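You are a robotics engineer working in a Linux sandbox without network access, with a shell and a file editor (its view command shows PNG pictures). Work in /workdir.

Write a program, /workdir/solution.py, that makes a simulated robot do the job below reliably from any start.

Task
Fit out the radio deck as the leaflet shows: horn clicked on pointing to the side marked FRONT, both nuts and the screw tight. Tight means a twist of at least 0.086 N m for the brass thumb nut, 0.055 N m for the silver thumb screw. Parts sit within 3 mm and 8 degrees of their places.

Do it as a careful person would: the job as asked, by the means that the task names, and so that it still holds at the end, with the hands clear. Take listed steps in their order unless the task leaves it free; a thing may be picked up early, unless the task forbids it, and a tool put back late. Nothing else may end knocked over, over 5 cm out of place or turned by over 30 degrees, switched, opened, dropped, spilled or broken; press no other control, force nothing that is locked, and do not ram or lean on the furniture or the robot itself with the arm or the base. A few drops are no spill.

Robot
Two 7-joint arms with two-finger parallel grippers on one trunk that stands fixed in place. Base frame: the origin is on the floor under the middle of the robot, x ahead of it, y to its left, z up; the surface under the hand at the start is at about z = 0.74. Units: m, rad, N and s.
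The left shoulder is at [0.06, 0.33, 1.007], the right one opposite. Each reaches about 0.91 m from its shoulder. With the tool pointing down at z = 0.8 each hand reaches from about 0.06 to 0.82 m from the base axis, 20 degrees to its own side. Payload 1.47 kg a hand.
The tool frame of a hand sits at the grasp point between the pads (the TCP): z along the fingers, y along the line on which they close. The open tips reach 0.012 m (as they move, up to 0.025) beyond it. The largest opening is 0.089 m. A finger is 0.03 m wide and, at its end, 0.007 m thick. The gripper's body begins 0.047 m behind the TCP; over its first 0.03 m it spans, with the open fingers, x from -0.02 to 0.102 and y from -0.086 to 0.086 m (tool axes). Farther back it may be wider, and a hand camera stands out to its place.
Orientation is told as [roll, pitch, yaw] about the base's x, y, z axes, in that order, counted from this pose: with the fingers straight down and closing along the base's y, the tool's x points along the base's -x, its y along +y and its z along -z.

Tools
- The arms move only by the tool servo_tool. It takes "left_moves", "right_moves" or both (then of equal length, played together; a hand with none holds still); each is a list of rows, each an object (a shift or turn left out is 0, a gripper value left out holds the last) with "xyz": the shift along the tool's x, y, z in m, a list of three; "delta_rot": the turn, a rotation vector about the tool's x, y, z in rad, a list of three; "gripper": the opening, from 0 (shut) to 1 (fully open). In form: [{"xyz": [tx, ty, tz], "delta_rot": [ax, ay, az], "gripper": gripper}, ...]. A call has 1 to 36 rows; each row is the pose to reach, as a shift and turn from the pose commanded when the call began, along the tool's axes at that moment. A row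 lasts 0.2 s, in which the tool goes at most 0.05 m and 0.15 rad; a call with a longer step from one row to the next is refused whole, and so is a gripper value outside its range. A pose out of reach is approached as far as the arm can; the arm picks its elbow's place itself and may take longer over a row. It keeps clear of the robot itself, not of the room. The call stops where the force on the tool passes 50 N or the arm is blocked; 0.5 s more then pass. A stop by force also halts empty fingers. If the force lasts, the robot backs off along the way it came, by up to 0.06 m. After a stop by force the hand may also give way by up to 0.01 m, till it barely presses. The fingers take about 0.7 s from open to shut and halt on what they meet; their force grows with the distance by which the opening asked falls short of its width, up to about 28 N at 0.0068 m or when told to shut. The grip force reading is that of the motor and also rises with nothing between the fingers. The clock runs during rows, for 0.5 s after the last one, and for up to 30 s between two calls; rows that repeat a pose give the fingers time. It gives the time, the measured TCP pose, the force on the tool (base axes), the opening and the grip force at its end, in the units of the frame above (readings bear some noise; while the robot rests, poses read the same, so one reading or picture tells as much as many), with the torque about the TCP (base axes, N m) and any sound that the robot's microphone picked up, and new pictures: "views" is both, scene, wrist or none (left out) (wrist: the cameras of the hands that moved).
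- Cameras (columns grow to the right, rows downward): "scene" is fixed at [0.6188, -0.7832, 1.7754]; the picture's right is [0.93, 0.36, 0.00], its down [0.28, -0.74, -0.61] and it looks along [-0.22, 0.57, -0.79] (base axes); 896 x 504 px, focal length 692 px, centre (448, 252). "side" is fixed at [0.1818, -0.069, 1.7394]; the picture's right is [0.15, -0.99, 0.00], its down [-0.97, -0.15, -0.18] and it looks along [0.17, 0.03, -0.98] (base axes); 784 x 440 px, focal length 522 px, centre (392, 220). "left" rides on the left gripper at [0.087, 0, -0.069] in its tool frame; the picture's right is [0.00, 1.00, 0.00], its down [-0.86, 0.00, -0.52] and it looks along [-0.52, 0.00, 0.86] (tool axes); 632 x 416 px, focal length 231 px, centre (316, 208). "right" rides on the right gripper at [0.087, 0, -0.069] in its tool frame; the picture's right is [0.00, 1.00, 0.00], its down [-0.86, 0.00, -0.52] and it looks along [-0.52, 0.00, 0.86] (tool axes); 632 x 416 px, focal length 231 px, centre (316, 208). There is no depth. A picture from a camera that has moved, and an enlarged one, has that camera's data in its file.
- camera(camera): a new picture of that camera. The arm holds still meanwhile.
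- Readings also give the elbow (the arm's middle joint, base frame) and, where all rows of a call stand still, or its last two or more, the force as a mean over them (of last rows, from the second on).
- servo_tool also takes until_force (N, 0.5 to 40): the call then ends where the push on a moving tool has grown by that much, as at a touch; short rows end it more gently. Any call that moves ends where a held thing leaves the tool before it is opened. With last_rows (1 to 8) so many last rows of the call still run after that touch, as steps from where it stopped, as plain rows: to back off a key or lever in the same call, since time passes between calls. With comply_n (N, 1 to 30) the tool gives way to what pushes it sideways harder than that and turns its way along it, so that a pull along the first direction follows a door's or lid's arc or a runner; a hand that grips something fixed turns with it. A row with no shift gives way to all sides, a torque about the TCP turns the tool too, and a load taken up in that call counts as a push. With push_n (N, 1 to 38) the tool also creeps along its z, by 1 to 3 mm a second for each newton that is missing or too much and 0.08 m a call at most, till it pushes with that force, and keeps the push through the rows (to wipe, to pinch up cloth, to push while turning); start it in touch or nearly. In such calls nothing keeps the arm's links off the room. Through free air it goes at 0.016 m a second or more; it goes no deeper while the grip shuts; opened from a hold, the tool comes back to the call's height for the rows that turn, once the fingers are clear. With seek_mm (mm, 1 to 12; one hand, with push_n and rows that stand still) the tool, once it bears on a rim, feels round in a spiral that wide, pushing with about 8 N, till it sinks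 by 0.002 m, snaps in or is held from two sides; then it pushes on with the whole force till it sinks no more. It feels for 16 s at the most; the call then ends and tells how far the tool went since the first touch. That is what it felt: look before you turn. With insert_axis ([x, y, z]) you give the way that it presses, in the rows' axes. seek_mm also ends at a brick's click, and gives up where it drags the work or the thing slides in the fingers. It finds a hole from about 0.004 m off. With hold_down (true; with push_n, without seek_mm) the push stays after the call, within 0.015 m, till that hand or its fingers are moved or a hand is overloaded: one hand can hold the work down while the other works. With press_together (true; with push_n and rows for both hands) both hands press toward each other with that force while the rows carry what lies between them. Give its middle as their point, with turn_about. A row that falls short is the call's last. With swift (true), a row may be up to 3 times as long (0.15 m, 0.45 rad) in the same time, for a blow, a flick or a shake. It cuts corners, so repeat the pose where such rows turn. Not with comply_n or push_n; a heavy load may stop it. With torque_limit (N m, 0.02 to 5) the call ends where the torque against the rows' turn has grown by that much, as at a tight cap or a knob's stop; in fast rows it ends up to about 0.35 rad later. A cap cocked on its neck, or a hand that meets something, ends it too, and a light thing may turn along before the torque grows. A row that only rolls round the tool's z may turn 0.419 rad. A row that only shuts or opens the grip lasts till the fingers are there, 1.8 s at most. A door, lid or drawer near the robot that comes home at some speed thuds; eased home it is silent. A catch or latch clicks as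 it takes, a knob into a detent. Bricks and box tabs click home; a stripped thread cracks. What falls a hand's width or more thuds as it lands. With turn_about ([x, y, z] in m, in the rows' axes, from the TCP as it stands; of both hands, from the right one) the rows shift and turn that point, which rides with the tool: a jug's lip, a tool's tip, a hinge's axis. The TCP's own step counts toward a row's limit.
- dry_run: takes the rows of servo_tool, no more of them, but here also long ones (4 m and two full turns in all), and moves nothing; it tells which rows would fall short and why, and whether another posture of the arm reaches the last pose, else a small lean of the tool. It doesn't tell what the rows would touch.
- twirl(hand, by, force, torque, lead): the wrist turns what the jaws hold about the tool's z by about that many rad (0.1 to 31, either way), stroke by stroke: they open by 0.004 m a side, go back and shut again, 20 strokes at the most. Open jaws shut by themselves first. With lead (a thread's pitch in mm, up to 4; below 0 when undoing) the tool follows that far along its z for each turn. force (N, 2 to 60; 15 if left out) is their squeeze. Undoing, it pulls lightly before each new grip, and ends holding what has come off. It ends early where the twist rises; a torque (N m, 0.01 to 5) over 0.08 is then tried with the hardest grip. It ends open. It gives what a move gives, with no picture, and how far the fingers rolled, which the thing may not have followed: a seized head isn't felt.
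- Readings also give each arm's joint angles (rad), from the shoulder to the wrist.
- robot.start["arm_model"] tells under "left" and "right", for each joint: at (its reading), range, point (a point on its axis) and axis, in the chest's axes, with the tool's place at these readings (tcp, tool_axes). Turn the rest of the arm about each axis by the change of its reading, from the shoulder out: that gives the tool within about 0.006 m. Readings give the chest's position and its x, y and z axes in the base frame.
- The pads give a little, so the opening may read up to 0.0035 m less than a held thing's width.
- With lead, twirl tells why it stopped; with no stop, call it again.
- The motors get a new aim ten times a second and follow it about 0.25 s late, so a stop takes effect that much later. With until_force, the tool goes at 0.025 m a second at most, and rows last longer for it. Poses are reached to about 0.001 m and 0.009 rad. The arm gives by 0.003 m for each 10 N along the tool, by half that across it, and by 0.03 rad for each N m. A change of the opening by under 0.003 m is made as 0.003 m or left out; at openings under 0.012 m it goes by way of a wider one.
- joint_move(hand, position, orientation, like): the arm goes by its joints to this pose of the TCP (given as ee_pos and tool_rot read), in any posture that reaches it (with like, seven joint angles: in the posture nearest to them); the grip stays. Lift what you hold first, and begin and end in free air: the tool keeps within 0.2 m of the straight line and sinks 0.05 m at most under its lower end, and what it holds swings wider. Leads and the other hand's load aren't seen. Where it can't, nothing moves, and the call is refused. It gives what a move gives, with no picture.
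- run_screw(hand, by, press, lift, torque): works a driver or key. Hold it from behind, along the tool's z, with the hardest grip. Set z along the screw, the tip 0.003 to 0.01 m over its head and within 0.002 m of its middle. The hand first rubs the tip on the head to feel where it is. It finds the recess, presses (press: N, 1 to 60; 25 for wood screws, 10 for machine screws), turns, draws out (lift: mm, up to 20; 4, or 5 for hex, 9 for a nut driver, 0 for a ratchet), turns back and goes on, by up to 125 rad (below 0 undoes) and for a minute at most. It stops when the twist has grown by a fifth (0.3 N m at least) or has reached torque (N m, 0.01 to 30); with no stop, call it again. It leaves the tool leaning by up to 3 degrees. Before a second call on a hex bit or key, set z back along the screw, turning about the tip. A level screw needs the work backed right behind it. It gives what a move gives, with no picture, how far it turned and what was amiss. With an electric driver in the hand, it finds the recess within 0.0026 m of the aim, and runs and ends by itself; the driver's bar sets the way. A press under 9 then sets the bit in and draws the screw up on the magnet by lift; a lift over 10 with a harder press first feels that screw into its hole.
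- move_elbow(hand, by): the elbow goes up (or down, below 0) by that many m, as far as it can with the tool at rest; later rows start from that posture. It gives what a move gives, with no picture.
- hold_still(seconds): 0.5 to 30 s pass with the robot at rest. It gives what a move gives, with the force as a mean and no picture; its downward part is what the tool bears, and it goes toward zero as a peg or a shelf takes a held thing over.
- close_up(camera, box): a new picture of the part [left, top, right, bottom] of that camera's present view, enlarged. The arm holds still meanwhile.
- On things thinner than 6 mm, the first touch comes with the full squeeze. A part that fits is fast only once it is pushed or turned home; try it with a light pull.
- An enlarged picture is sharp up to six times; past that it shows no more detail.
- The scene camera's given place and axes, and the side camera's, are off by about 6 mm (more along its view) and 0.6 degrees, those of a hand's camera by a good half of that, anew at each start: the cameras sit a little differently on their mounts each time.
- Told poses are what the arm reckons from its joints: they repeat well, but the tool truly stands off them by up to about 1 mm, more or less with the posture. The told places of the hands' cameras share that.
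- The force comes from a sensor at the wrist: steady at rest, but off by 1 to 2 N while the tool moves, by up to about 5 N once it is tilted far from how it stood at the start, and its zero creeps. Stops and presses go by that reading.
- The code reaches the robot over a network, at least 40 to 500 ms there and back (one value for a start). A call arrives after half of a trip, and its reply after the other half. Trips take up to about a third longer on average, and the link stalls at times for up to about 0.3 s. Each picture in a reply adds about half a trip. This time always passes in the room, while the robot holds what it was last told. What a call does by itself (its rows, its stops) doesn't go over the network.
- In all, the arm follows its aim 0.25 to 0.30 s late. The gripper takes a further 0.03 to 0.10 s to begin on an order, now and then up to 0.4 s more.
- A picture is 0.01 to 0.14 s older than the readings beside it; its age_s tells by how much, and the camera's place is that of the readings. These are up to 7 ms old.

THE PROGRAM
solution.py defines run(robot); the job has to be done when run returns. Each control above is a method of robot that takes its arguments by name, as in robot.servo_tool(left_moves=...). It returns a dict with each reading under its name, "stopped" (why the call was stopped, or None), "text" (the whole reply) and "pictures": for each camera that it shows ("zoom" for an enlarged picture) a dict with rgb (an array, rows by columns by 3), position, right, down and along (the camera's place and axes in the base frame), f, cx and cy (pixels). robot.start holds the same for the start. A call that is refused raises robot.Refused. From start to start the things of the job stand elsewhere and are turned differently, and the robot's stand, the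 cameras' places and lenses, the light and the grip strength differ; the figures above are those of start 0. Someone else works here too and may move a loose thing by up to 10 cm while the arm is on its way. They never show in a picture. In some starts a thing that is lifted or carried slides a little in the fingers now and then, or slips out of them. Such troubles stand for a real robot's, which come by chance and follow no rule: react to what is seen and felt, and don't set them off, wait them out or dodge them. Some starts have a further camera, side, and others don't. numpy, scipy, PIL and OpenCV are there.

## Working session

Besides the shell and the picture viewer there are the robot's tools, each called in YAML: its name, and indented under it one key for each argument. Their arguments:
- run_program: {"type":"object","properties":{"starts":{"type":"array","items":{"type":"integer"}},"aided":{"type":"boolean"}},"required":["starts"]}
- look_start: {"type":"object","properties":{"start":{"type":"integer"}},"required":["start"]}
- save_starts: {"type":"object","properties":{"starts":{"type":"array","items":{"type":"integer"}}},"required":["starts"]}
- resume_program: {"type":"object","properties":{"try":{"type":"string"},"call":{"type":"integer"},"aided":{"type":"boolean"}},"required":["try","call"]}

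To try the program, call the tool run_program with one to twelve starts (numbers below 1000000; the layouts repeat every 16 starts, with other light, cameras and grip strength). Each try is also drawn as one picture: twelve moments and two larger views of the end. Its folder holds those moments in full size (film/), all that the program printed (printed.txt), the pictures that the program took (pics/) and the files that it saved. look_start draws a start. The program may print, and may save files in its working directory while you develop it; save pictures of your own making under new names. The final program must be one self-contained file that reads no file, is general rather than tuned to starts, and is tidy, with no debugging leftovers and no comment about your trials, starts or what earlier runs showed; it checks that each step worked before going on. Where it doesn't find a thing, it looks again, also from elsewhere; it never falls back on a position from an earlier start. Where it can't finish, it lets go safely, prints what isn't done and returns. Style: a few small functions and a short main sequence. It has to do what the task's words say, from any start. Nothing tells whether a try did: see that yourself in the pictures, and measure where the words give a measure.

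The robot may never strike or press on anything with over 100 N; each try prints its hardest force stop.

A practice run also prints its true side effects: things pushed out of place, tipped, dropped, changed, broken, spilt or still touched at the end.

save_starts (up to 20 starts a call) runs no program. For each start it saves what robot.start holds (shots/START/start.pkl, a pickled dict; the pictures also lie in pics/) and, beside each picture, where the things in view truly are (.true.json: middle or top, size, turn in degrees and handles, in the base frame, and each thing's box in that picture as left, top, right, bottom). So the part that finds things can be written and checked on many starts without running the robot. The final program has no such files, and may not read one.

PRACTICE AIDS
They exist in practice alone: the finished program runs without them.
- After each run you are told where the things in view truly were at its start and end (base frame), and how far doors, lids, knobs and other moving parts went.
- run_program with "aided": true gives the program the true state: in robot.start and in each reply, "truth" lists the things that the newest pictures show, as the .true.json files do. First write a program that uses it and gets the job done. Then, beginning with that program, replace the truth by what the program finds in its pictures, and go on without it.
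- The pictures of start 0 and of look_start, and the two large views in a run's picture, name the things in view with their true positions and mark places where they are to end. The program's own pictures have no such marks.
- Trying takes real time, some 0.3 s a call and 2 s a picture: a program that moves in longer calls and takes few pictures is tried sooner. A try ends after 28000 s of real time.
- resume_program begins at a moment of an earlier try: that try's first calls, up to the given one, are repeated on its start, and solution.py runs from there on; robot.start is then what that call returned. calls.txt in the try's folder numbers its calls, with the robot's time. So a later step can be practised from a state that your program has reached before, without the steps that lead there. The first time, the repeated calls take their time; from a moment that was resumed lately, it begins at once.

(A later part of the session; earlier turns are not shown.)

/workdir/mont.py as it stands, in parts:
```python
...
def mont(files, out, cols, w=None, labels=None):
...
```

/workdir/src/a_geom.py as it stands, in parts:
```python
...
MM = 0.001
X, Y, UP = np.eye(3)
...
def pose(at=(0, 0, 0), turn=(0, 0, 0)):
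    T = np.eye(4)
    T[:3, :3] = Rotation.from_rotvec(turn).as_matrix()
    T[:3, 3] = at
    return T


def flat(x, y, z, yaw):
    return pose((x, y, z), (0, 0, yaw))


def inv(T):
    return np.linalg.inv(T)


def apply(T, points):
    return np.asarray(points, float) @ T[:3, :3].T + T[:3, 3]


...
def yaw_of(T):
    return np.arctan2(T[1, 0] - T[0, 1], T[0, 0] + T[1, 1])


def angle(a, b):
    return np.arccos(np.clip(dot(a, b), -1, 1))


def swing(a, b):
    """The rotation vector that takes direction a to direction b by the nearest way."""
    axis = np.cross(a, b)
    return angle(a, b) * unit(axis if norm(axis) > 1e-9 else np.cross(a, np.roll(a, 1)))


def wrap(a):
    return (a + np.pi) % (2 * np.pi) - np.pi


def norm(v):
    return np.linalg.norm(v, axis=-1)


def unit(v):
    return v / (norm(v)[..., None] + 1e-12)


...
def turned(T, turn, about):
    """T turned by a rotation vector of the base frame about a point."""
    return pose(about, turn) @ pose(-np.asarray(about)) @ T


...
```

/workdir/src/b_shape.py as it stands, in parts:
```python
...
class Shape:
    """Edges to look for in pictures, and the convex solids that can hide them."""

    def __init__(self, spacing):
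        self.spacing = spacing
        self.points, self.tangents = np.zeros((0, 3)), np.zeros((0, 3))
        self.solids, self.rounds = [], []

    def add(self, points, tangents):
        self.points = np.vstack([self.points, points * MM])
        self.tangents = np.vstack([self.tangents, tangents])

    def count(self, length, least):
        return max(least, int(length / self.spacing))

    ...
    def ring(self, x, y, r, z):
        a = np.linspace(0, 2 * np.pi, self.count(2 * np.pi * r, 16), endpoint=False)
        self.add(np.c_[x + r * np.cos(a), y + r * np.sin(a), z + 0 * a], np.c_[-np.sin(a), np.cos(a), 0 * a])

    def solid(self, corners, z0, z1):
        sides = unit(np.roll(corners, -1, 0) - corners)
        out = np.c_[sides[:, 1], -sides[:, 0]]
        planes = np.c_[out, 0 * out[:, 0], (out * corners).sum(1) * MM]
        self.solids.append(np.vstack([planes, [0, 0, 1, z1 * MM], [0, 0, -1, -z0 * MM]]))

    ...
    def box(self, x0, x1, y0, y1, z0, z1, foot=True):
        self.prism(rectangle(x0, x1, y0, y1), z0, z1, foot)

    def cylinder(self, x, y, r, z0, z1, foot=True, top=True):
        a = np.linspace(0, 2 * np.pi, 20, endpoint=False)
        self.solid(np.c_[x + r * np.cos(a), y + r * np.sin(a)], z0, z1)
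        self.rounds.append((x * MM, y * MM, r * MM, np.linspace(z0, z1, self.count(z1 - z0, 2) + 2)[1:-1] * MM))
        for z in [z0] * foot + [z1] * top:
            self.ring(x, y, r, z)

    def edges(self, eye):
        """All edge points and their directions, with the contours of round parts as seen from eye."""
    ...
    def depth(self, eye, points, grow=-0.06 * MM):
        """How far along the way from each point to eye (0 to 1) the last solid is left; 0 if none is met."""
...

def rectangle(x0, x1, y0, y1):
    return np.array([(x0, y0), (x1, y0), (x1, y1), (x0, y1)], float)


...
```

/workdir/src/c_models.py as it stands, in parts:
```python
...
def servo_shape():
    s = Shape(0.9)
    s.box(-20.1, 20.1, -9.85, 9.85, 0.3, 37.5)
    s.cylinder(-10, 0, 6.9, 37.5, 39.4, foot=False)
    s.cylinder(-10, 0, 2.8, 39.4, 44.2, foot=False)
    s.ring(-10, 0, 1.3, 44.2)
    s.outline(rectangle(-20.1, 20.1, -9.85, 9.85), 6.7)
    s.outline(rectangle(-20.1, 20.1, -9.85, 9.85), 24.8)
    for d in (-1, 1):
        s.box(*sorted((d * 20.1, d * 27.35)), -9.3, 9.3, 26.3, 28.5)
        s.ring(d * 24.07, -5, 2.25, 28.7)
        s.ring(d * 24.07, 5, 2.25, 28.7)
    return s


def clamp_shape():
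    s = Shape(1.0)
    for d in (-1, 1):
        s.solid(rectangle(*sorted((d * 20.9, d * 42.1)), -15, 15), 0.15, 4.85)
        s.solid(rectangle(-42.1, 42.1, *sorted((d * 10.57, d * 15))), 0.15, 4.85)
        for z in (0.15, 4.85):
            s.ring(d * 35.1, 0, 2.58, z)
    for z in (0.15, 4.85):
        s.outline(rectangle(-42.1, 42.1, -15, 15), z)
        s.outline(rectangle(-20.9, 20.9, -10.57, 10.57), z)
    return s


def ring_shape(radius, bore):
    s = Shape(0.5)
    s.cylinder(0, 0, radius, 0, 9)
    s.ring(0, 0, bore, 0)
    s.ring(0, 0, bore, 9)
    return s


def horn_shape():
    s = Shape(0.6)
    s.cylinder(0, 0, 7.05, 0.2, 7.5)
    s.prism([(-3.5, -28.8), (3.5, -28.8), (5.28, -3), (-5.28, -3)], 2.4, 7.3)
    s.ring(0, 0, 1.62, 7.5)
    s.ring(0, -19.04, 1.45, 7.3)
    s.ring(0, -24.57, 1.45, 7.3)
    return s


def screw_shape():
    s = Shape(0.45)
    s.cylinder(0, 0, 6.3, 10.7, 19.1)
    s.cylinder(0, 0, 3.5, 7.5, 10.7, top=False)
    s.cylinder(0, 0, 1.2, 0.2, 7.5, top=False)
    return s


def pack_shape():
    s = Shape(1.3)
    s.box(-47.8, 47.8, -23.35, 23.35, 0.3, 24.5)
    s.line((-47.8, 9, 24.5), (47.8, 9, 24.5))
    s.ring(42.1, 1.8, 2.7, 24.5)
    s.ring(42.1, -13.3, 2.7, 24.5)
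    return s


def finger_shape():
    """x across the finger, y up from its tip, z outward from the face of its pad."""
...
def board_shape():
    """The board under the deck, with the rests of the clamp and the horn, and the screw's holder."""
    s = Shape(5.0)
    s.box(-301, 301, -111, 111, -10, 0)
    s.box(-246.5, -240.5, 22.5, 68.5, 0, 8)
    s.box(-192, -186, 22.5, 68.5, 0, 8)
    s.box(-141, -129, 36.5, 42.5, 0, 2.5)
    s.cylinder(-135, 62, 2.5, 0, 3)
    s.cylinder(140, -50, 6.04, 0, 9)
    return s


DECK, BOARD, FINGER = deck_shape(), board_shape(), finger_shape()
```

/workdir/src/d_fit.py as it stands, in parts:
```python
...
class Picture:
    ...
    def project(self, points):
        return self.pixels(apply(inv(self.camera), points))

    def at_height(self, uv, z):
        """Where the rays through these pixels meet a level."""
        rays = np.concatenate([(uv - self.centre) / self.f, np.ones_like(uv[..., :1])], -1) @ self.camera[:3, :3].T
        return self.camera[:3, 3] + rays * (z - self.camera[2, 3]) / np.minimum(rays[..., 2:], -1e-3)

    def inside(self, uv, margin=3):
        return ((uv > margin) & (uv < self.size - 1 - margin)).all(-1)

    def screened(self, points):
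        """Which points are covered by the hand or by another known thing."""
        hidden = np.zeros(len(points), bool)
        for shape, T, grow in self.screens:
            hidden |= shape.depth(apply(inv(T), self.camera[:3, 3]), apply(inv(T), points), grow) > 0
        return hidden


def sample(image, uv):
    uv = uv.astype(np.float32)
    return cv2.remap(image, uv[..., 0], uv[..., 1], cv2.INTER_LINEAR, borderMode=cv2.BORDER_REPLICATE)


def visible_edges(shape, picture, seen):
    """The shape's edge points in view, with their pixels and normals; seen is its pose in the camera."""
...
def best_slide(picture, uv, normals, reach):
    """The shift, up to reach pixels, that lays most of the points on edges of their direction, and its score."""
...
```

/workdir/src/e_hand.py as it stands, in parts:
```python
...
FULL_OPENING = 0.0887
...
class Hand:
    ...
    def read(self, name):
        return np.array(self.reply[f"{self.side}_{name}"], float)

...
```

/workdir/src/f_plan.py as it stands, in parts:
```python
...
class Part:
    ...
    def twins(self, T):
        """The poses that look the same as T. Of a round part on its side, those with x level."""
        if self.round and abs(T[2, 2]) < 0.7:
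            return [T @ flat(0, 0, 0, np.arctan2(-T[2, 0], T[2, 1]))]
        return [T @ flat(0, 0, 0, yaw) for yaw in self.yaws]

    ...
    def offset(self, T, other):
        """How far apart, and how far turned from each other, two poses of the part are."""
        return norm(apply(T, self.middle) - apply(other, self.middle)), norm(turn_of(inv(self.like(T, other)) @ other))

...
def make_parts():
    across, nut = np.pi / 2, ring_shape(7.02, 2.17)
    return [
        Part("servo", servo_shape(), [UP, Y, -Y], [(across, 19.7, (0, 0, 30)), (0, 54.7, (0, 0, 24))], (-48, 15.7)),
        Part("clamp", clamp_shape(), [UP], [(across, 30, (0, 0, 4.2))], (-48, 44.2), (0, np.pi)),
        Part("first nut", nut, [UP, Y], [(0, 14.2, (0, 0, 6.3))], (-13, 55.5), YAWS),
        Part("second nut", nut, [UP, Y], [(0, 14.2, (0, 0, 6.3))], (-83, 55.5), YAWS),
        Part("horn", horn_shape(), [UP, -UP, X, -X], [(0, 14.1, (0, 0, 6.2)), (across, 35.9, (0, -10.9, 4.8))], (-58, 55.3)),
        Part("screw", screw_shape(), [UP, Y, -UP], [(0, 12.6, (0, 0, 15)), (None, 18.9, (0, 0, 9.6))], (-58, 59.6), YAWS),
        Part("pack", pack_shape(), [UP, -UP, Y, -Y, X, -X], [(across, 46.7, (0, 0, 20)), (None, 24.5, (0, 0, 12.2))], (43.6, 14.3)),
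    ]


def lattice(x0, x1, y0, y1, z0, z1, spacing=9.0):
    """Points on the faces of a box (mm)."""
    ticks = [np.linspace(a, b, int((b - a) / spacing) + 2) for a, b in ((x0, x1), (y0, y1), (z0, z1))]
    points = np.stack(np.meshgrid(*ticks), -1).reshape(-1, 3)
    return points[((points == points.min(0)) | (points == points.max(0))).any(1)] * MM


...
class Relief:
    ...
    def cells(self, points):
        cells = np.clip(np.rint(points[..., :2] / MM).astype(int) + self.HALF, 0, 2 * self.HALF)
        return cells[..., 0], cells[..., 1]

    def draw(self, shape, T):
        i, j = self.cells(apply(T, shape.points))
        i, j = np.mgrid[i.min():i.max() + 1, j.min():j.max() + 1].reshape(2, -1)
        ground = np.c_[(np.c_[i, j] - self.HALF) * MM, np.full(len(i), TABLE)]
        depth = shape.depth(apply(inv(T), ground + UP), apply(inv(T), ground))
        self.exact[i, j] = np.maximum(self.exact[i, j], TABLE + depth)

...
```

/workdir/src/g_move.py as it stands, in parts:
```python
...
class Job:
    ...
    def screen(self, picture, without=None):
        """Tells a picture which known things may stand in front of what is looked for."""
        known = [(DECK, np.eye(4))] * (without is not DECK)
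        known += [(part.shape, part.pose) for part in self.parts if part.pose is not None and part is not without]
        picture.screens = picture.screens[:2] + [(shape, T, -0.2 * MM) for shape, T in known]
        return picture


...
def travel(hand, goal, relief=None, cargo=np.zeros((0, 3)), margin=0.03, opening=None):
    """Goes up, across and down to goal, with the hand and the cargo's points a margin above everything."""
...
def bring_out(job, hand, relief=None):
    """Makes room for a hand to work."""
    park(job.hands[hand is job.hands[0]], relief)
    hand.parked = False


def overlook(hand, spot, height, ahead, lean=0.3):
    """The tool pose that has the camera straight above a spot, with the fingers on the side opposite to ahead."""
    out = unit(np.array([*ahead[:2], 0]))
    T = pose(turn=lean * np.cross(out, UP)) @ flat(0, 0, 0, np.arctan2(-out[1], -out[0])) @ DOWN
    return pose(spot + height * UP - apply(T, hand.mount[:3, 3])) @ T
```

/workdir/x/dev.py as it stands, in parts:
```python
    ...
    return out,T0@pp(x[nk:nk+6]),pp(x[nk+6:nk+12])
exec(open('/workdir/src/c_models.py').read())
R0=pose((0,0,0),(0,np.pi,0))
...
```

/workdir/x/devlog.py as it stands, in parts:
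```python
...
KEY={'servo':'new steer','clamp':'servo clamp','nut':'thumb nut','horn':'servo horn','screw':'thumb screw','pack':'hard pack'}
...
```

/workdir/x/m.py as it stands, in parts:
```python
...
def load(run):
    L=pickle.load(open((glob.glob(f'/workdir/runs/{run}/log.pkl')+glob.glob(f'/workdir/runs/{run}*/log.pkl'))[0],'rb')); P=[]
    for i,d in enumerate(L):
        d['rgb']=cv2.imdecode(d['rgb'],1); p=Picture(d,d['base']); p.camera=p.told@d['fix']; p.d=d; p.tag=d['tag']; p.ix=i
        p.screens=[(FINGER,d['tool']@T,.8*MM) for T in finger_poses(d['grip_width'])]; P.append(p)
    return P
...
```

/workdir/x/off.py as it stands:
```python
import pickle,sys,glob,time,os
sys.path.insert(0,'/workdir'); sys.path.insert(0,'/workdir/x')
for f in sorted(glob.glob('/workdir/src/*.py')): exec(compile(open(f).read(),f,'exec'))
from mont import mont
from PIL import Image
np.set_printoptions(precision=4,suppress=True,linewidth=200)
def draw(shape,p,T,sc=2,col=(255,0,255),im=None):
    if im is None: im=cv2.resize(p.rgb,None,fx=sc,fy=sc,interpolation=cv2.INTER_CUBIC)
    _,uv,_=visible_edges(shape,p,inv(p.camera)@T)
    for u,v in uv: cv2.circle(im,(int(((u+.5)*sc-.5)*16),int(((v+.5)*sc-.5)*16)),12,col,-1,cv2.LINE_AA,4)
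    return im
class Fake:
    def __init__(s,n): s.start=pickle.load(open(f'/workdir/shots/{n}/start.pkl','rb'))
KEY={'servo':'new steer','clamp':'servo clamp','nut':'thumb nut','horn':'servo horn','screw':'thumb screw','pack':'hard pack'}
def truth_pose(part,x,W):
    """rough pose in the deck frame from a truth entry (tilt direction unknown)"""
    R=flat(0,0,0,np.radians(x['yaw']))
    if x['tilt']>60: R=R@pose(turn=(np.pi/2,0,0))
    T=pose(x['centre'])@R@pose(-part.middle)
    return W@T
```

View /workdir/v/a.png

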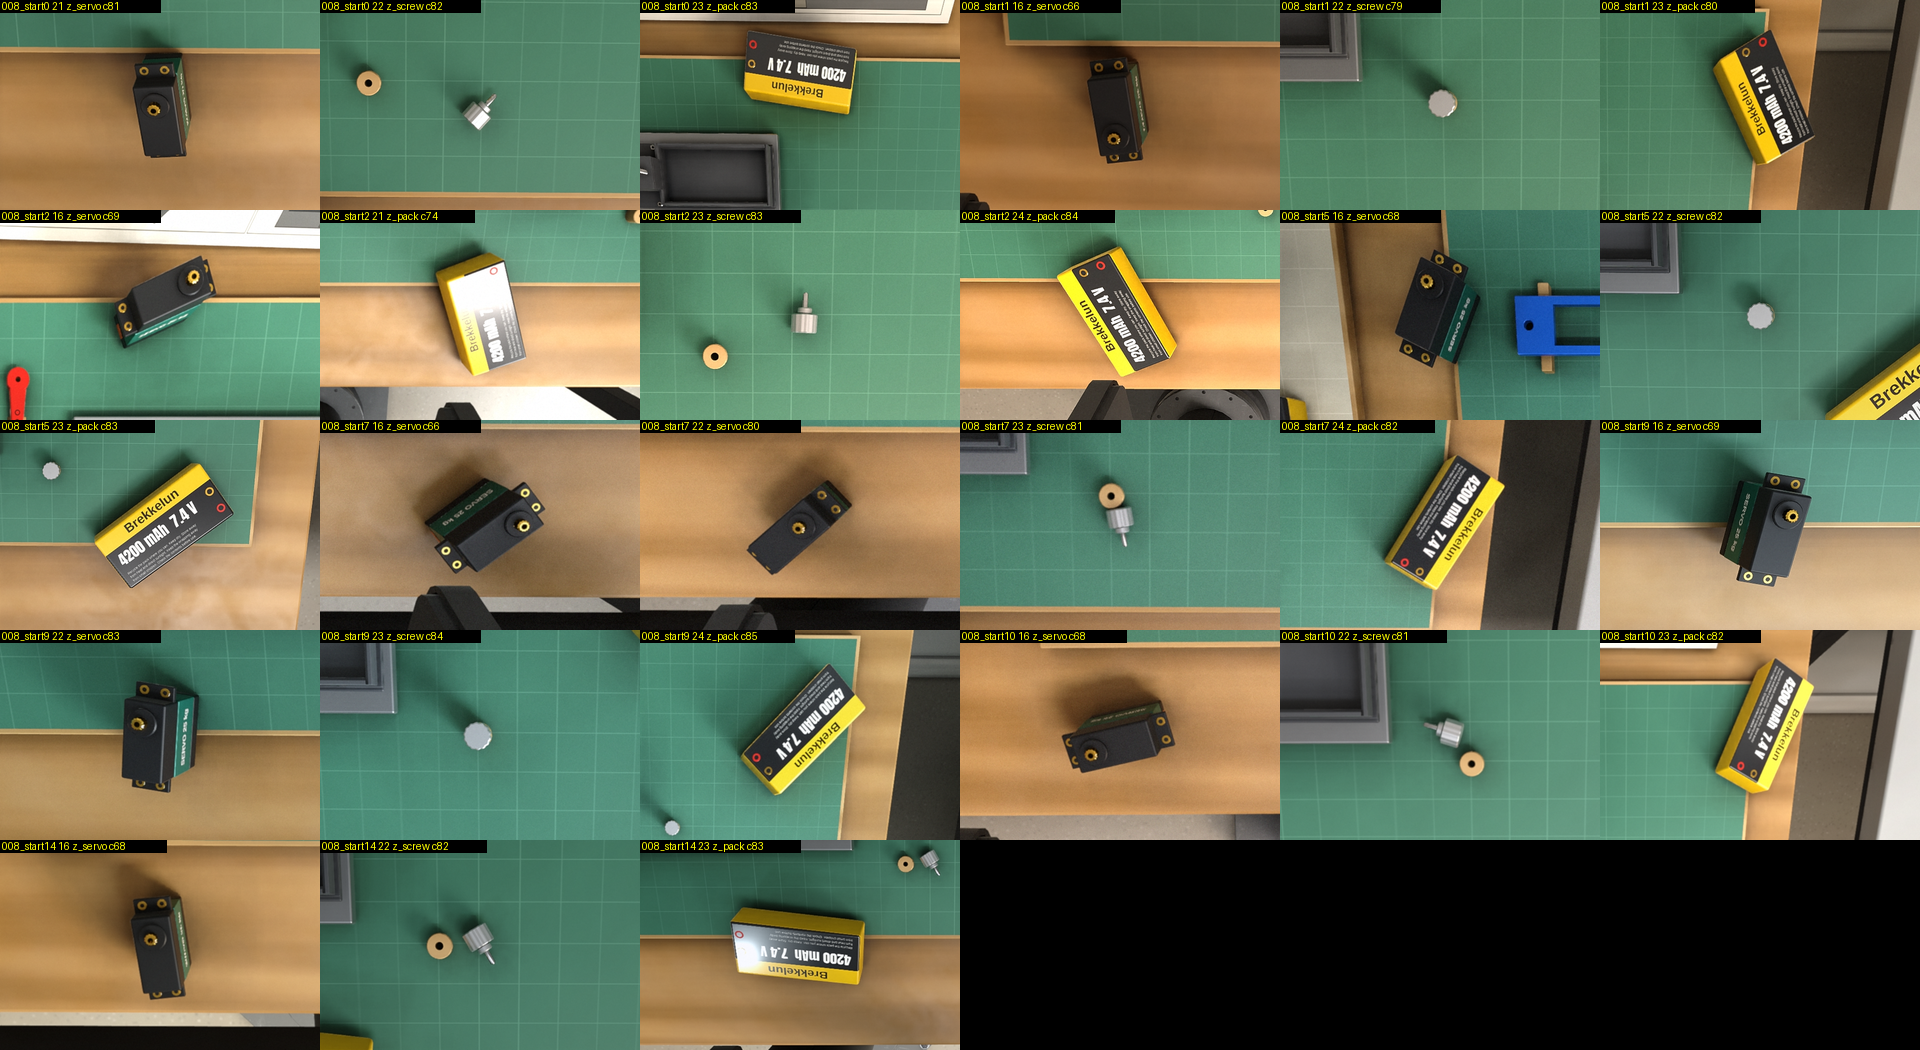

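```bash
cd /workdir && python x/m.py 008_start0,008_start1,008_start2,008_start5,008_start7,008_start9,008_start10,008_start14 z_nut,z_horn 8 240 nofit && cp v/a.png v/b.png && python x/m.py 008_start1,008_start2,008_start5,008_start14 survey 4 480 nofit
```

```text
(no output)
```

View /workdir/v/b.png

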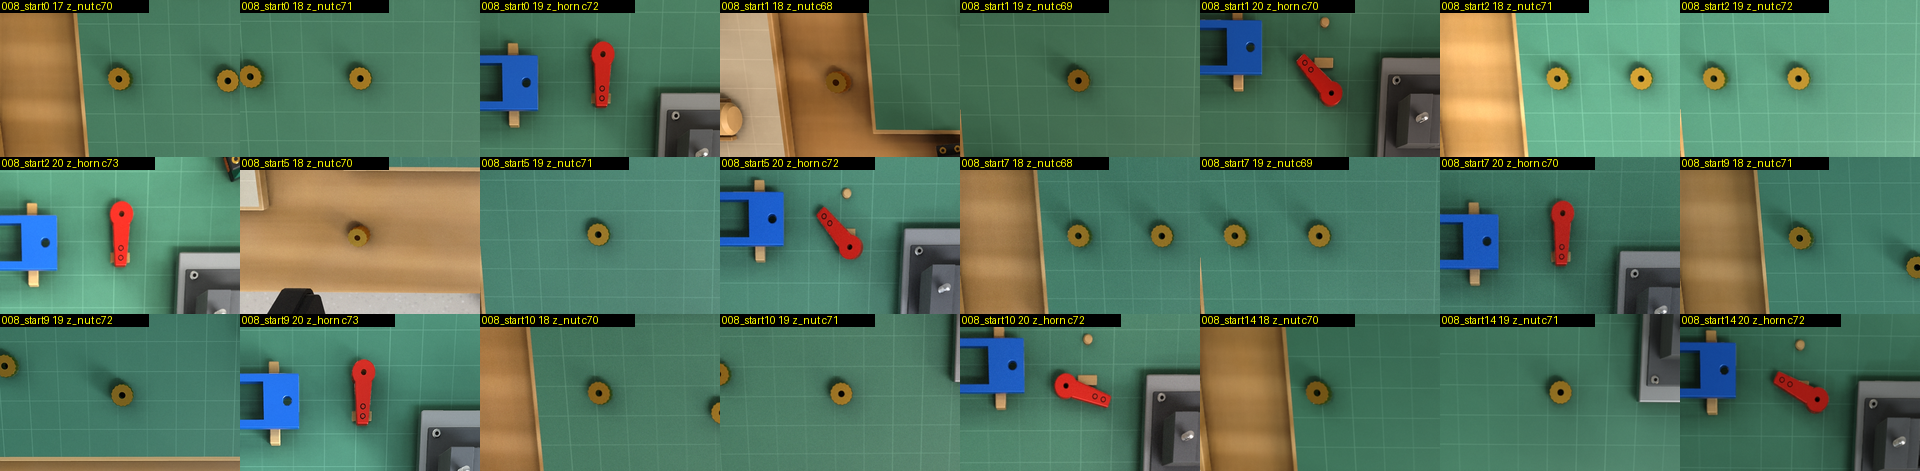

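View /workdir/v/a.png

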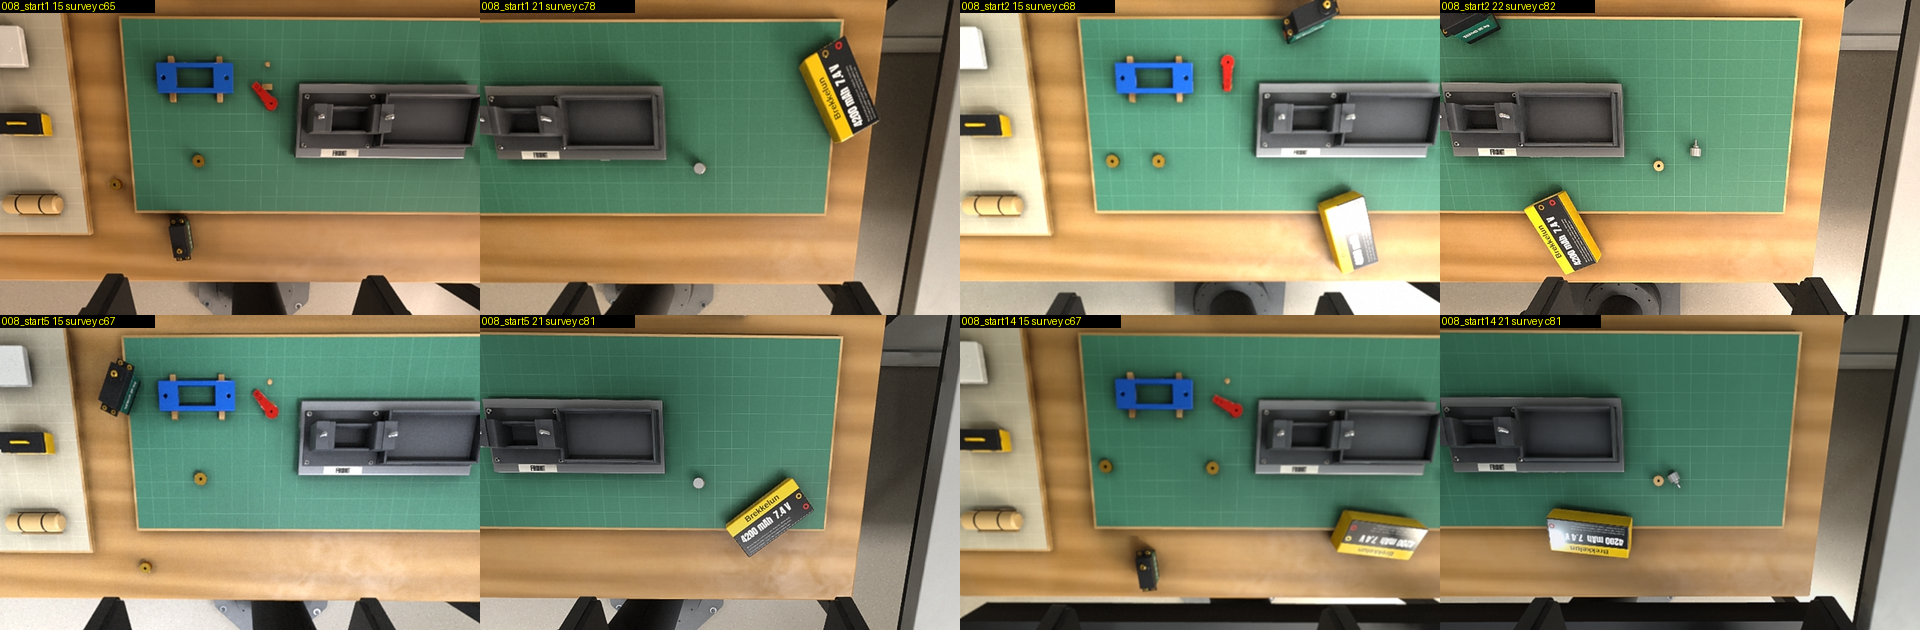

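```bash
cd /workdir && cat > x/c9.py <<'E'
exec(open('x/m.py').read().split("if __name__")[0])
def tr(p,key):
    th=p.d['truth']; th=th if isinstance(th,list) else th['things']
    return [t for t in th if key in t['name']]
def col(p,pts):
    c=np.median(sample(p.smooth,p.project(np.array(pts,float))[None])[0],0)+6
    return f"{np.log(c[0]/c[1]):5.2f},{np.log(c[1]/c[2]):5.2f},{c.max():3.0f}"
ring=lambda c,r:[c+r*np.array([np.cos(a),np.sin(a),0]) for a in np.arange(0,6.28,.4)]
for s in (0,1,2,5,7,9,10,14):
    P=load(f'008_start{s}'); o=f'{s:2d} '
    S=[p for p in P if p.tag=='survey']
    o+=' board '+col(S[0],ring(np.array([-.13,-.07,0]),.02))+' wood '+col(S[0],ring(np.array([-.17,-.14,-.01]),.015))+' holder '+col(S[1],ring(np.array([.14,-.05,.009]),.004))+' deck '+col(S[1],ring(np.array([.04,0,.014]),.01))
    for p in P:
        k=p.tag[2:]
        if p.tag in('z_nut','z_screw','z_servo','z_pack'):
            t=min(tr(p,KEY[k]),key=lambda t:norm(p.project(apply(p.d['base'],t['centre']))-p.size/2)); c=apply(p.d['base'],t['centre'])+(0,.001,.001)
            if k=='pack':
                a=np.radians(t['yaw']+90); o+=' pack '+col(p,ring(c+(-.02*np.sin(a),.02*np.cos(a),.012),.001))
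            else: o+=f' {k} '+col(p,ring(c+(0,0,.004),.0045 if k!='screw' else .002))
    print(o)
E
python x/c9.py
```

```text
 0  board -0.42, 0.21,149 wood  0.27, 0.43,229 holder  0.19, 0.37,213 deck  0.02, 0.01, 71 nut  0.31, 1.18,158 nut  0.29, 1.14,167 servo  0.04, 0.04, 53 screw  0.01, 0.06,138 pack  0.20, 1.39,223
 1  board -0.38, 0.24,127 wood  0.33, 0.48,185 holder  0.05, 0.06,175 deck  0.04, 0.04, 74 servo  0.10, 0.06, 40 nut  0.51, 1.33,118 nut  0.36, 1.20,124 screw  0.05, 0.05,181 pack  0.23, 2.02,256
 2  board -0.42, 0.19,191 wood  0.19, 0.40,260 holder  0.14, 0.36,247 deck  0.05, 0.02, 93 servo  0.01, 0.01, 66 nut  0.25, 1.06,207 nut  0.25, 1.06,202 pack  0.01, 0.33,259 screw  0.06, 0.08,195 pack  0.02, 1.40,259
 5  board -0.43, 0.13,169 wood  0.21, 0.31,234 holder -0.00,-0.00,189 deck -0.03,-0.05, 80 servo -0.03,-0.03, 35 nut  0.23, 0.96,161 nut  0.24, 1.01,158 screw  0.00,-0.01,191 pack  0.16, 1.34,259
 7  board -0.48, 0.14,136 wood  0.22, 0.36,204 holder  0.18, 0.32,218 deck -0.03,-0.07, 86 servo -0.02,-0.04, 67 nut  0.25, 1.03,149 nut  0.25, 1.03,152 servo  0.01,-0.02, 52 screw  0.01,-0.02,192 pack  0.11, 1.28,223
 9  board -0.51, 0.14,158 wood  0.20, 0.36,218 holder -0.05,-0.02,202 deck -0.09,-0.08, 93 servo -0.07,-0.05, 50 nut  0.23, 1.07,132 nut  0.22, 1.02,128 servo -0.07,-0.06, 48 screw -0.05,-0.04,195 pack  0.05, 1.21,249
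10  board -0.39, 0.18,155 wood  0.27, 0.37,225 holder  0.16, 0.31,218 deck -0.01,-0.04, 82 servo  0.04,-0.02, 55 nut  0.32, 1.15,141 nut  0.29, 1.07,163 screw  0.02, 0.00,179 pack  0.01, 0.90,257
14  board -0.49, 0.20,131 wood  0.25, 0.42,208 holder  0.15, 0.31,193 deck -0.05,-0.04, 70 servo -0.01, 0.01, 47 nut  0.29, 1.19,120 nut  0.26, 1.10,149 screw -0.02,-0.01,166 pack  0.15, 0.74,199
```

```bash
cd /workdir && python - <<'E'
s=open('src/b_shape.py').read()
s=s.replace('''    """Edges to look for in pictures, and the convex solids that can hide them."""''','''    """Edges and coloured marks to look for in pictures, and the convex solids that can hide them."""''')
s=s.replace("self.solids, self.rounds = [], []","self.solids, self.rounds, self.marks = [], [], {}")
s=s.replace('''    def count(self''','''    def mark(self, colour, *groups):
        self.marks[colour] = np.vstack(groups) * MM

    def count(self''')
s=s.replace('''def rectangle(''','''def circle(x, y, r, z, count=12):
    a = np.linspace(0, 2 * np.pi, count, endpoint=False)
    return np.c_[x + r * np.cos(a), y + r * np.sin(a), z + 0 * a]


def grid(xs, ys, zs):
    return np.stack(np.meshgrid(xs, ys, zs), -1).reshape(-1, 3)


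def rectangle(''')
s=s.replace('''        a = np.linspace(0, 2 * np.pi, self.count(2 * np.pi * r, 16), endpoint=False)
        self.add(np.c_[x + r * np.cos(a), y + r * np.sin(a), z + 0 * a], np.c_[-np.sin(a), np.cos(a), 0 * a])
''','''        count = self.count(2 * np.pi * r, 16)
        self.add(circle(x, y, r, z, count), np.cross(UP, circle(0, 0, 1, 0, count)))
''')
s=s.replace('''        a = np.linspace(0, 2 * np.pi, 20, endpoint=False)
        self.solid(np.c_[x + r * np.cos(a), y + r * np.sin(a)], z0, z1)
''','''        self.solid(circle(x, y, r, 0, 20)[:, :2], z0, z1)
''')
open('src/b_shape.py','w').write(s)
s=open('src/c_models.py').read()
s=s.replace('''        s.ring(d * 24.07, 5, 2.25, 28.7)
''','''        s.ring(d * 24.07, 5, 2.25, 28.7)
    s.mark("grey", grid([0, 8, 16], [-6, 0, 6], [0.3, 37.5]), grid([-14, 0, 14], [-9.85, 9.85], [31, 35]))
    s.mark("yellow", circle(-10, 0, 2.1, 44.2), circle(-10, 0, 2.8, 42))
''')
s=s.replace('''        s.outline(rectangle(-20.9, 20.9, -10.57, 10.57), z)
''','''        s.outline(rectangle(-20.9, 20.9, -10.57, 10.57), z)
    s.mark("blue", grid([-38, -27, 27, 38], [-10, 10], [0.15, 4.85]), grid([-10, 10], [-12.8, 12.8], [0.15, 4.85]))
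''')
s=s.replace('''def ring_shape(radius, bore):
    s = Shape(0.5)
    s.cylinder(0, 0, radius, 0, 9)
    s.ring(0, 0, bore, 0)
    s.ring(0, 0, bore, 9)
''','''def nut_shape():
    s = Shape(0.5)
    s.cylinder(0, 0, 7.02, 0, 9)
    s.ring(0, 0, 2.17, 0)
    s.ring(0, 0, 2.17, 9)
    s.mark("yellow", circle(0, 0, 4.6, 0), circle(0, 0, 4.6, 9), circle(0, 0, 7.02, 4.5))
''')
s=s.replace('''    s.ring(0, -24.57, 1.45, 7.3)
''','''    s.ring(0, -24.57, 1.45, 7.3)
    s.mark("red", circle(0, 0, 5.3, 7.5), circle(0, 0, 7.05, 4), grid([-2.7, 2.7], [-10, -15, -22], [2.4, 7.3]))
''')
s=s.replace('''    s.cylinder(0, 0, 1.2, 0.2, 7.5, top=False)
''','''    s.cylinder(0, 0, 1.2, 0.2, 7.5, top=False)
    s.mark("grey", circle(0, 0, 4.5, 19.1), circle(0, 0, 4.9, 10.7), circle(0, 0, 6.3, 15), circle(0, 0, 1.2, 3, 6))
''')
s=s.replace('''    s.ring(42.1, -13.3, 2.7, 24.5)
''','''    s.ring(42.1, -13.3, 2.7, 24.5)
    along = [-40, -30, -10, 10, 30, 40]
    s.mark("yellow", grid(along, [11.5, 21], [0.3, 24.5]), grid(along[1:-1], [-23.35, 23.35], [12]))
    s.mark("grey", grid(along[:-1], [-20, -12, 5], [24.5]))
''')
s=s.replace('''    s.cylinder(140, -50, 6.04, 0, 9)
''','''    s.box(138, 142, -52, -48, 0, 1.5)
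    for side in (-1, 1):
        s.box(*sorted((140 + 2.4 * side, 140 + 6 * side)), -55, -45, 0, 9)
        s.box(135, 145, *sorted((2.4 * side - 50, 6 * side - 50)), 0, 9)
''')
open('src/c_models.py','w').write(s)
s=open('src/f_plan.py').read()
s=s.replace("ring_shape(7.02, 2.17)","nut_shape()")
s=s.replace("    points = np.stack(np.meshgrid(*ticks), -1).reshape(-1, 3)\n","    points = grid(*ticks)\n")
open('src/f_plan.py','w').write(s)
E
cat > src/i_find.py <<'E'


# ---------------------------------------------------------------- finding the parts

LOOKOUTS = [(0, (-0.165, -0.04), 0.36, Y), (1, (0.165, -0.04), 0.36, Y), (0, (-0.04, -0.07), 0.3, Y + X),
            (1, (0.04, -0.07), 0.3, Y - X), (0, (-0.24, -0.1), 0.27, Y - X), (1, (0.25, -0.1), 0.27, Y + X)]
FAIR_SHARE, GOOD_SHARE = 0.65, 0.85


def tint(rgb, colour):
    """How much (0 to 1) pixels are of a colour."""
    r, g, b = np.moveaxis(np.log(rgb + 6.0), -1, 0)
    ruddy, golden = r - g, g - b
    margin = {"grey": 0.2 - np.maximum(abs(ruddy), 0.8 * abs(golden)), "red": ruddy - 0.7, "blue": -0.3 - golden,
              "yellow": 0.5 * np.minimum(golden - 0.7, 0.7 - ruddy)}[colour]
    return np.clip(0.5 + 6 * margin, 0, 1)


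def likeness(shape, picture, T):
    """How well (0 to 1) the worst of a shape's colours shows where it should."""
    shares, eye = [], apply(inv(T), picture.camera[:3, 3])
    for colour, marks in shape.marks.items():
        points = apply(T, marks[shape.depth(eye, marks) == 0])
        uv = picture.project(points[~picture.screened(points)])
        if picture.inside(uv).sum() > 2:
            shares.append(tint(sample(picture.smooth, uv[None, picture.inside(uv)]), colour).mean())
    return min(shares, default=0)


def stands_out(image, size):
    """What is left of an image when all patches wider than size are taken away."""
    return cv2.morphologyEx(image.astype(np.float32), cv2.MORPH_TOPHAT, np.ones((size, size)))


def paint(part, rgb):
    """How much each cell (1 mm) of a plan of the table has of the look that sets this part apart."""
    light = rgb.max(-1) / np.median(rgb.max(-1))
    if part.name == "servo":
        return stands_out(tint(rgb, "grey") * (light < 0.65), 58)
    if part.name == "screw":
        return stands_out(tint(rgb, "grey") * (light > 0.65), 21)
    if part.round:
        return stands_out(np.log((rgb[..., 1] + 6) / (rgb[..., 2] + 6)), 19) * tint(rgb, "yellow")
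    return tint(rgb, next(iter(part.shape.marks)))


def sightings(job, part, picture, count=4):
    """The places where a picture shows a patch of the part's look and size, the likeliest first."""
    points = np.moveaxis(np.mgrid[-0.4:0.48:MM, -0.3:0.135:MM], 0, -1)
    points = np.dstack([points, np.full(points.shape[:2], part.middle[2])])
    uv, heed = picture.project(points), np.ones(picture.rgb.shape[:2], np.float32)
    for shape, T, _ in job.screen(picture, part).screens:
        outline = cv2.convexHull(picture.project(apply(T, shape.points)).astype(np.int32))
        cv2.fillConvexPoly(heed, outline, 0.3 * (shape is DECK and part.name != "servo"))
    score = paint(part, sample(picture.smooth, uv)) * sample(cv2.erode(heed, np.ones((3, 3))), uv) * picture.inside(uv)
    score = cv2.GaussianBlur(score, (0, 0), 0.45 * part.radius / MM)
    peaks = (score == ndimage.maximum_filter(score, int(1.5 * part.radius / MM))) & (score > 0.08) & (points[..., 0] > -0.35)
    return points[peaks][np.argsort(-score[peaks])[:count]]


def settled(part, T, picture, relief):
    """A fitted pose put right by the knowledge that the part lies on something."""
    T = part.twins(T)[0]
    up = max((sign * rest[2, :3] for rest in part.rests for sign in (1, -1)), key=lambda up: up @ T[2, :3])
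    if angle(up, T[2, :3]) < (0.14 if part.round else 0.05):
        T = turned(T, swing(T[:3, :3] @ up, UP), apply(T, part.middle))
    gap, ray = relief.gap(relief.low, T, part.shape.points), apply(T, part.middle) - picture.camera[:3, 3]
    return pose(-gap * ray / ray[2]) @ T if abs(gap) < 4 * MM else T


def slid(part, picture, T, reach):
    """A pose shifted across the view, by up to reach, onto the picture's edges, and how well it lies there."""
    _, uv, normals = visible_edges(part.shape, picture, inv(picture.camera) @ T)
    if len(uv) < 30:
        return 0, T
    middle = apply(T, part.middle)
    shift, score = best_slide(picture, uv, normals, reach * picture.f / norm(middle - picture.camera[:3, 3]))
    T = pose(picture.at_height(picture.project(middle) + shift, middle[2]) - middle) @ T
    return score * (1 + likeness(part.shape, picture, T)), T


def tipped(part, picture, T):
    """Tips, turns and lifts a guess step by step while it lies better on the picture's edges."""
    reach = 0.001 + 0.1 * part.radius
    score, T = slid(part, picture, T, reach)
    for _ in range(6):
        middle = apply(T, part.middle)
        ray = unit(middle - picture.camera[:3, 3])
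        steps = [turned(T, sign * turn, middle) for sign in (1, -1) for turn in (0.13 * X, 0.13 * Y, 0.05 * UP)]
        steps += [pose(sign * 0.006 * ray) @ T for sign in (1, -1) if not part.round]
        better, step = max((slid(part, picture, step, reach) for step in steps), key=lambda pair: pair[0])
        if better < 1.01 * score:
            break
        score, T = better, step
    return T


def guesses(part, picture, relief, place, rests, reach):
    """The part laid down near a place in every way, each slid onto the picture's edges; the best few."""
    around = relief.exact[relief.cells(place + np.vstack([0 * UP, circle(0, 0, 0.7 * part.radius, 0, 60)]))]
    tried = []
    for level in np.unique(np.round([around[0], around.min(), min(around.max(), around[0] + 0.009)], 3)):
        for rest in rests:
            middle = picture.at_height(picture.project(place), level + apply(rest, part.middle)[2])
            yaws = [0] if part.round and abs(rest[2, 2]) > 0.7 else np.radians(np.arange(0, 360, 8))
            tried += [slid(part, picture, flat(*middle[:2], level, yaw) @ rest, reach) for yaw in yaws]
    best = []
    for _, T in sorted(tried, key=lambda pair: -pair[0]):
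        if len(best) < 5 and all(part.offset(T, other)[1] > 0.3 or abs(T - other)[2, 3] > 5 * MM for other in best):
            best.append(T)
    return best + [tipped(part, picture, T) for T in best]


def trials(part, picture, relief, place, reach):
    """Batches of guesses, from the likely to the unlikely."""
    if part.pose is not None:
        yield [part.pose, tipped(part, picture, slid(part, picture, part.pose, reach)[1])]
    usual = 2 if part.name == "screw" else 1
    yield guesses(part, picture, relief, place, part.rests[:usual], reach)
    yield guesses(part, picture, relief, place, part.rests[usual:], reach)


def recognise(job, part, hand, place):
    """Takes a close-up of a place and sets the part's pose from it, or to None where the part is not there."""
    relief, reach = job.relief(without=part), 0.004 + 0.4 * part.radius
    picture = job.screen(hand.picture(place, part.radius + reach), part)
    best, share, seen = 0, 0, None
    for batch in trials(part, picture, relief, place, reach):
        best *= 1.1
        for guess in batch:
            T, found = fit_pose(part.shape, picture, guess, (0.005, 0.005, 0.004, 0.1, 0.1, 0.15), (3,))
            like = likeness(part.shape, picture, T)
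            worth = (found.sum() - 0.7 * (~found).sum()) * (1 + like)
            if found.mean() > FAIR_SHARE and like > 0.3 and len(found) > 40 and worth > best:
                best, share, seen = worth, found.mean(), T
        if share > GOOD_SHARE:
            break
    part.pose = None if seen is None else settled(part, seen, picture, relief)


def search(job, parts):
    """Looks for the parts from one lookout after another until all are found."""
    for side, spot, height, ahead in LOOKOUTS:
        if any(part.pose is None for part in parts):
            hand, spot, relief = job.hands[side], np.array([*spot, 0]), job.relief()
            bring_out(job, hand, relief)
            travel(hand, overlook(hand, spot, height, ahead), relief, margin=0.05, opening=FULL_OPENING)
            picture = hand.picture(spot, 0.52 * height)
            for part in sorted(parts, key=lambda part: -part.radius):
                for place in sightings(job, part, picture) if part.pose is None else []:
                    recognise(job, part, hand, place)
                    if part.pose is not None:
                        break
E
cat > x/t3.py <<'E'
exec(open('x/m.py').read().split("if __name__")[0])
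class FH:
    def __init__(s,p): s.p=p
    def picture(s,*a): return s.p
def tr(p,key):
    th=p.d['truth']; th=th if isinstance(th,list) else th['things']
    return [t for t in th if key in t['name']]
ims=[];lab=[]
for run in sys.argv[1].split(','):
    P=load(run); job=Job.__new__(Job); job.parts=make_parts(); S=None; out=[]
    for hand in ('left','right'):
      S=[s for s in P if s.tag=='survey' and s.d['hand']==hand][0]; todo=[p for p in P if p.tag.startswith('z_') and p.d['hand']==hand]
      for part in sorted(job.parts,key=lambda q:-q.radius):
        if part.pose is not None: continue
        k=part.name.split()[-1]; pl=sightings(job,part,S); zs=[p for p in todo if p.tag=='z_'+k]
        if not zs:
            if len(pl): out.append(f'{k} absent, {len(pl)} proposals {(pl[:,:2]*1e3).round().tolist()}')
            continue
        p=zs[0]; todo.remove(p)
        t=min(tr(S,KEY[k]),key=lambda t:norm(p.project(apply(p.d['base'],t['centre']))-p.size/2)); c=apply(p.d['base'],t['centre'])
        d=norm(S.project(pl)-S.project(c))*.87 if len(pl) else np.array([99])
        rank=int(d.argmin()); place=pl[rank] if d.min()<35 else c
        t0=time.time(); log=[]; fp=fit_pose
        def fit_pose(*a,**kw):
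            r=fp(*a,**kw); log.append((round(float(r[1].mean()),2),round(float(likeness(a[0],a[1],r[0])),2))); return r
        recognise(job,part,FH(p),place); fit_pose=fp
        if part.pose is None: out.append(f"{k} rank{rank} d{d.min():.0f} NONE {log}"); im=cv2.resize(p.rgb,None,fx=2,fy=2)
        else:
            T=inv(p.d['base'])@part.pose
            out.append(f"{k} r{rank} d{d.min():.0f} e{((part.place-c)*1e3-(0,1,1)).round(0)} yaw{np.degrees(wrap(yaw_of(T)-np.radians(t['yaw']))):.0f} tilt{np.degrees(angle(T[:3,2],UP)):.0f}/{t['tilt']} {max(log)} n{len(log)} {time.time()-t0:.0f}s")
            im=draw(part.shape,p,part.pose)
        ims.append(Image.fromarray(im)); lab.append(run+' '+k)
    print(run); print('\n'.join('   '+o for o in out))
mont(ims,'v/a.png',8,240,labels=lab)
E
python x/t3.py 008_start0,008_start1,008_start2,008_start5,008_start7,008_start9,008_start10,008_start14
```

```text
008_start0
   pack absent, 3 proposals [[79.0, 91.0], [-330.0, 56.0], [-336.0, -150.0]]
   clamp r0 d21 e[0. 0. 0.] yaw0 tilt0/0 (0.87, 1.0) n10 3s
   servo absent, 3 proposals [[127.0, -208.0], [-135.0, -216.0], [102.0, -127.0]]
   horn r0 d8 e[  2.   4. -11.] yaw0 tilt5/0 (0.9, 0.93) n10 2s
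   screw absent, 4 proposals [[117.0, -150.0], [-186.0, -206.0], [39.0, -205.0], [-79.0, -205.0]]
   nut r1 d1 e[-0. -0.  0.] yaw0 tilt0/0 (0.98, 1.0) n2 0s
   nut r1 d1 e[0. 0. 0.] yaw179 tilt0/0 (1.0, 0.99) n2 0s
   pack r0 d19 e[-0.  0. -5.] yaw1 tilt0/0 (0.86, 1.0) n10 2s
   servo r1 d5 e[ 0. -1. -1.] yaw0 tilt14/15 (0.82, 0.69) n20 9s
   screw r1 d4 e[ 1. -2. -1.] yaw179 tilt90/90 (0.9, 0.92) n10 2s
008_start1
   pack absent, 2 proposals [[-328.0, 51.0], [-325.0, -80.0]]
   clamp r0 d20 e[-2. -2.  0.] yaw0 tilt0/0 (0.84, 1.0) n10 3s
   servo r1 d4 e[-1. -2. -0.] yaw-0 tilt0/0 (0.86, 0.6) n10 4s
   horn r0 d3 e[-0. -1. -5.] yaw-0 tilt10/0 (0.89, 0.92) n10 3s
   screw absent, 4 proposals [[44.0, -207.0], [-204.0, -220.0], [-111.0, -208.0], [-87.0, -36.0]]
   nut r1 d2 e[-2. -2.  1.] yaw59 tilt0/0 (0.93, 0.86) n2 0s
   nut r0 d2 e[-2. -2.  0.] yaw0 tilt0/0 (1.0, 0.99) n2 0s
   pack r0 d12 e[ 3.  2. -4.] yaw-0 tilt0/0 (0.92, 1.0) n10 3s
   screw r1 d1 e[0. 0. 0.] yaw1 tilt0/0 (0.9, 0.98) n10 2s
008_start2
   pack r0 d33 e[ 3. -2. -8.] yaw-0 tilt7/8 (0.88, 0.25) n20 9s
   clamp r1 d21 e[-1.  1. -6.] yaw0 tilt15/0 (0.72, 1.0) n10 3s
   servo r0 d4 e[-0. -0. -1.] yaw0 tilt0/0 (0.8, 0.72) n20 8s
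   horn r0 d5 e[-0. -0. -1.] yaw0 tilt3/0 (0.87, 0.7) n20 8s
   screw absent, 4 proposals [[-342.0, -209.0], [12.0, -206.0], [1.0, -178.0], [22.0, -34.0]]
   nut r0 d2 e[-1. -0. -0.] yaw-0 tilt0/0 (0.95, 0.99) n2 0s
   nut r0 d1 e[-1. -0. -0.] yaw-0 tilt0/0 (1.0, 1.0) n2 0s
   screw r3 d2 e[ 1.  1. -1.] yaw-69 tilt90/90 (0.95, 0.87) n10 1s
008_start5
   clamp r1 d20 e[-2.  2. -6.] yaw1 tilt16/0 (0.75, 1.0) n10 4s
   servo r0 d8 e[-1.  0. -0.] yaw-0 tilt0/0 (0.96, 0.83) n10 4s
   horn r0 d2 e[-2.  1.  1.] yaw-0 tilt10/19 (0.89, 0.89) n10 2s
   screw absent, 4 proposals [[23.0, -203.0], [-85.0, -30.0], [-70.0, -1.0], [-17.0, -33.0]]
   nut r1 d1 e[-1. -0. -0.] yaw140 tilt0/0 (0.85, 0.96) n12 2s
   nut r0 d1 e[-1.  0.  0.] yaw0 tilt0/0 (1.0, 0.95) n2 0s
   pack r0 d15 e[ 2. -1. -9.] yaw0 tilt0/0 (0.96, 1.0) n10 4s
   screw r3 d1 e[-1. -1. -1.] yaw0 tilt0/0 (0.84, 0.98) n12 2s
008_start7
   clamp r0 d20 e[-0. -0. -0.] yaw-180 tilt0/0 (0.88, 1.0) n10 3s
   servo rank1 d3 NONE [(0.8, 0.23), (0.74, 0.0), (0.35, 0.0), (0.37, 0.25), (0.39, 0.01), (0.81, 0.22), (0.74, 0.0), (0.43, 0.0), (0.42, 0.16), (0.46, 0.21), (0.41, 0.42), (0.42, 0.4), (0.36, 0.0), (0.44, 0.0), (0.4, 0.5), (0.42, 0.42), (0.46, 0.47), (0.41, 0.0), (0.45, 0.0), (0.43, 0.49)]
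   horn r0 d6 e[ 0. -0. -0.] yaw-0 tilt5/0 (0.87, 0.86) n10 2s
   screw absent, 4 proposals [[87.0, -204.0], [-219.0, -205.0], [-246.0, -205.0], [-278.0, -205.0]]
   nut r0 d1 e[-0. -0.  0.] yaw-0 tilt0/0 (0.95, 0.98) n2 0s
   nut r0 d0 e[-1. -0. -0.] yaw-0 tilt0/0 (1.0, 0.95) n2 0s
   pack r0 d16 e[ 0. -1. -1.] yaw0 tilt0/0 (0.91, 1.0) n10 3s
   servo r3 d5 e[-0. -1. -1.] yaw-0 tilt0/0 (0.86, 0.7) n10 4s
   screw r2 d4 e[ 0. -1.  8.] yaw-93 tilt90/90 (0.79, 0.89) n14 2s
008_start9
   clamp r1 d22 e[ 1. -2. -0.] yaw0 tilt0/0 (0.94, 1.0) n10 3s
   servo r3 d7 e[ 2. -1. -0.] yaw0 tilt0/0 (0.87, 0.43) n10 4s
   horn r0 d4 e[ 2.  1. -6.] yaw1 tilt4/0 (0.86, 0.92) n10 3s
   screw absent, 4 proposals [[-77.0, -239.0], [-36.0, -206.0], [50.0, 6.0], [-68.0, -2.0]]
   nut r0 d1 e[ 1. -2. -0.] yaw0 tilt0/0 (0.98, 1.0) n2 0s
   nut r0 d1 e[ 1. -2. -0.] yaw103 tilt0/0 (1.0, 0.99) n2 0s
   pack r0 d15 e[-1. -0. -1.] yaw0 tilt0/0 (0.87, 1.0) n10 3s
   screw r3 d2 e[-2. -1. -1.] yaw6 tilt0/0 (0.89, 0.95) n10 2s
008_start10
   pack absent, 1 proposals [[-338.0, 54.0]]
   clamp r0 d21 e[-1.  1. -6.] yaw0 tilt16/0 (0.74, 1.0) n10 3s
   servo r1 d2 e[ 0. -1. -1.] yaw0 tilt0/0 (0.76, 0.73) n20 10s
   horn r0 d4 e[ 1.  2. -9.] yaw-1 tilt13/6 (0.89, 0.95) n10 3s
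   screw absent, 4 proposals [[-184.0, -219.0], [-335.0, -205.0], [3.0, -203.0], [18.0, -204.0]]
   nut r0 d0 e[-0. -1. -0.] yaw54 tilt0/0 (0.94, 0.98) n2 0s
   nut r0 d0 e[-0. -1. -0.] yaw153 tilt0/0 (1.0, 0.96) n2 0s
   pack r0 d17 e[ 1.  2. -1.] yaw-1 tilt14/14 (0.92, 1.0) n10 3s
   screw r2 d4 e[0. 2. 0.] yaw-1 tilt90/90 (0.79, 0.84) n12 1s
008_start14
   pack absent, 3 proposals [[22.0, -103.0], [-332.0, 52.0], [-332.0, -88.0]]
   clamp r0 d21 e[-2.  2. -6.] yaw0 tilt16/0 (0.76, 1.0) n10 3s
   servo r2 d4 e[-0. -0.  0.] yaw-0 tilt0/0 (0.79, 0.71) n20 10s
   horn r0 d4 e[ 0.  0. -3.] yaw1 tilt5/0 (0.86, 0.94) n10 3s
   screw absent, 4 proposals [[42.0, -204.0], [63.0, -204.0], [89.0, -204.0], [-19.0, -205.0]]
   nut r3 d2 e[-1. -0.  1.] yaw-27 tilt0/0 (0.87, 0.99) n2 0s
   nut r3 d1 e[-0. -0.  0.] yaw106 tilt0/0 (1.0, 0.98) n2 0s
   pack r0 d17 e[ 1. -2. -0.] yaw-168 tilt156/20 (0.84, 0.69) n20 12s
   screw r3 d137 e[ 1. -1. -0.] yaw0 tilt90/90 (0.86, 0.84) n12 2s
```

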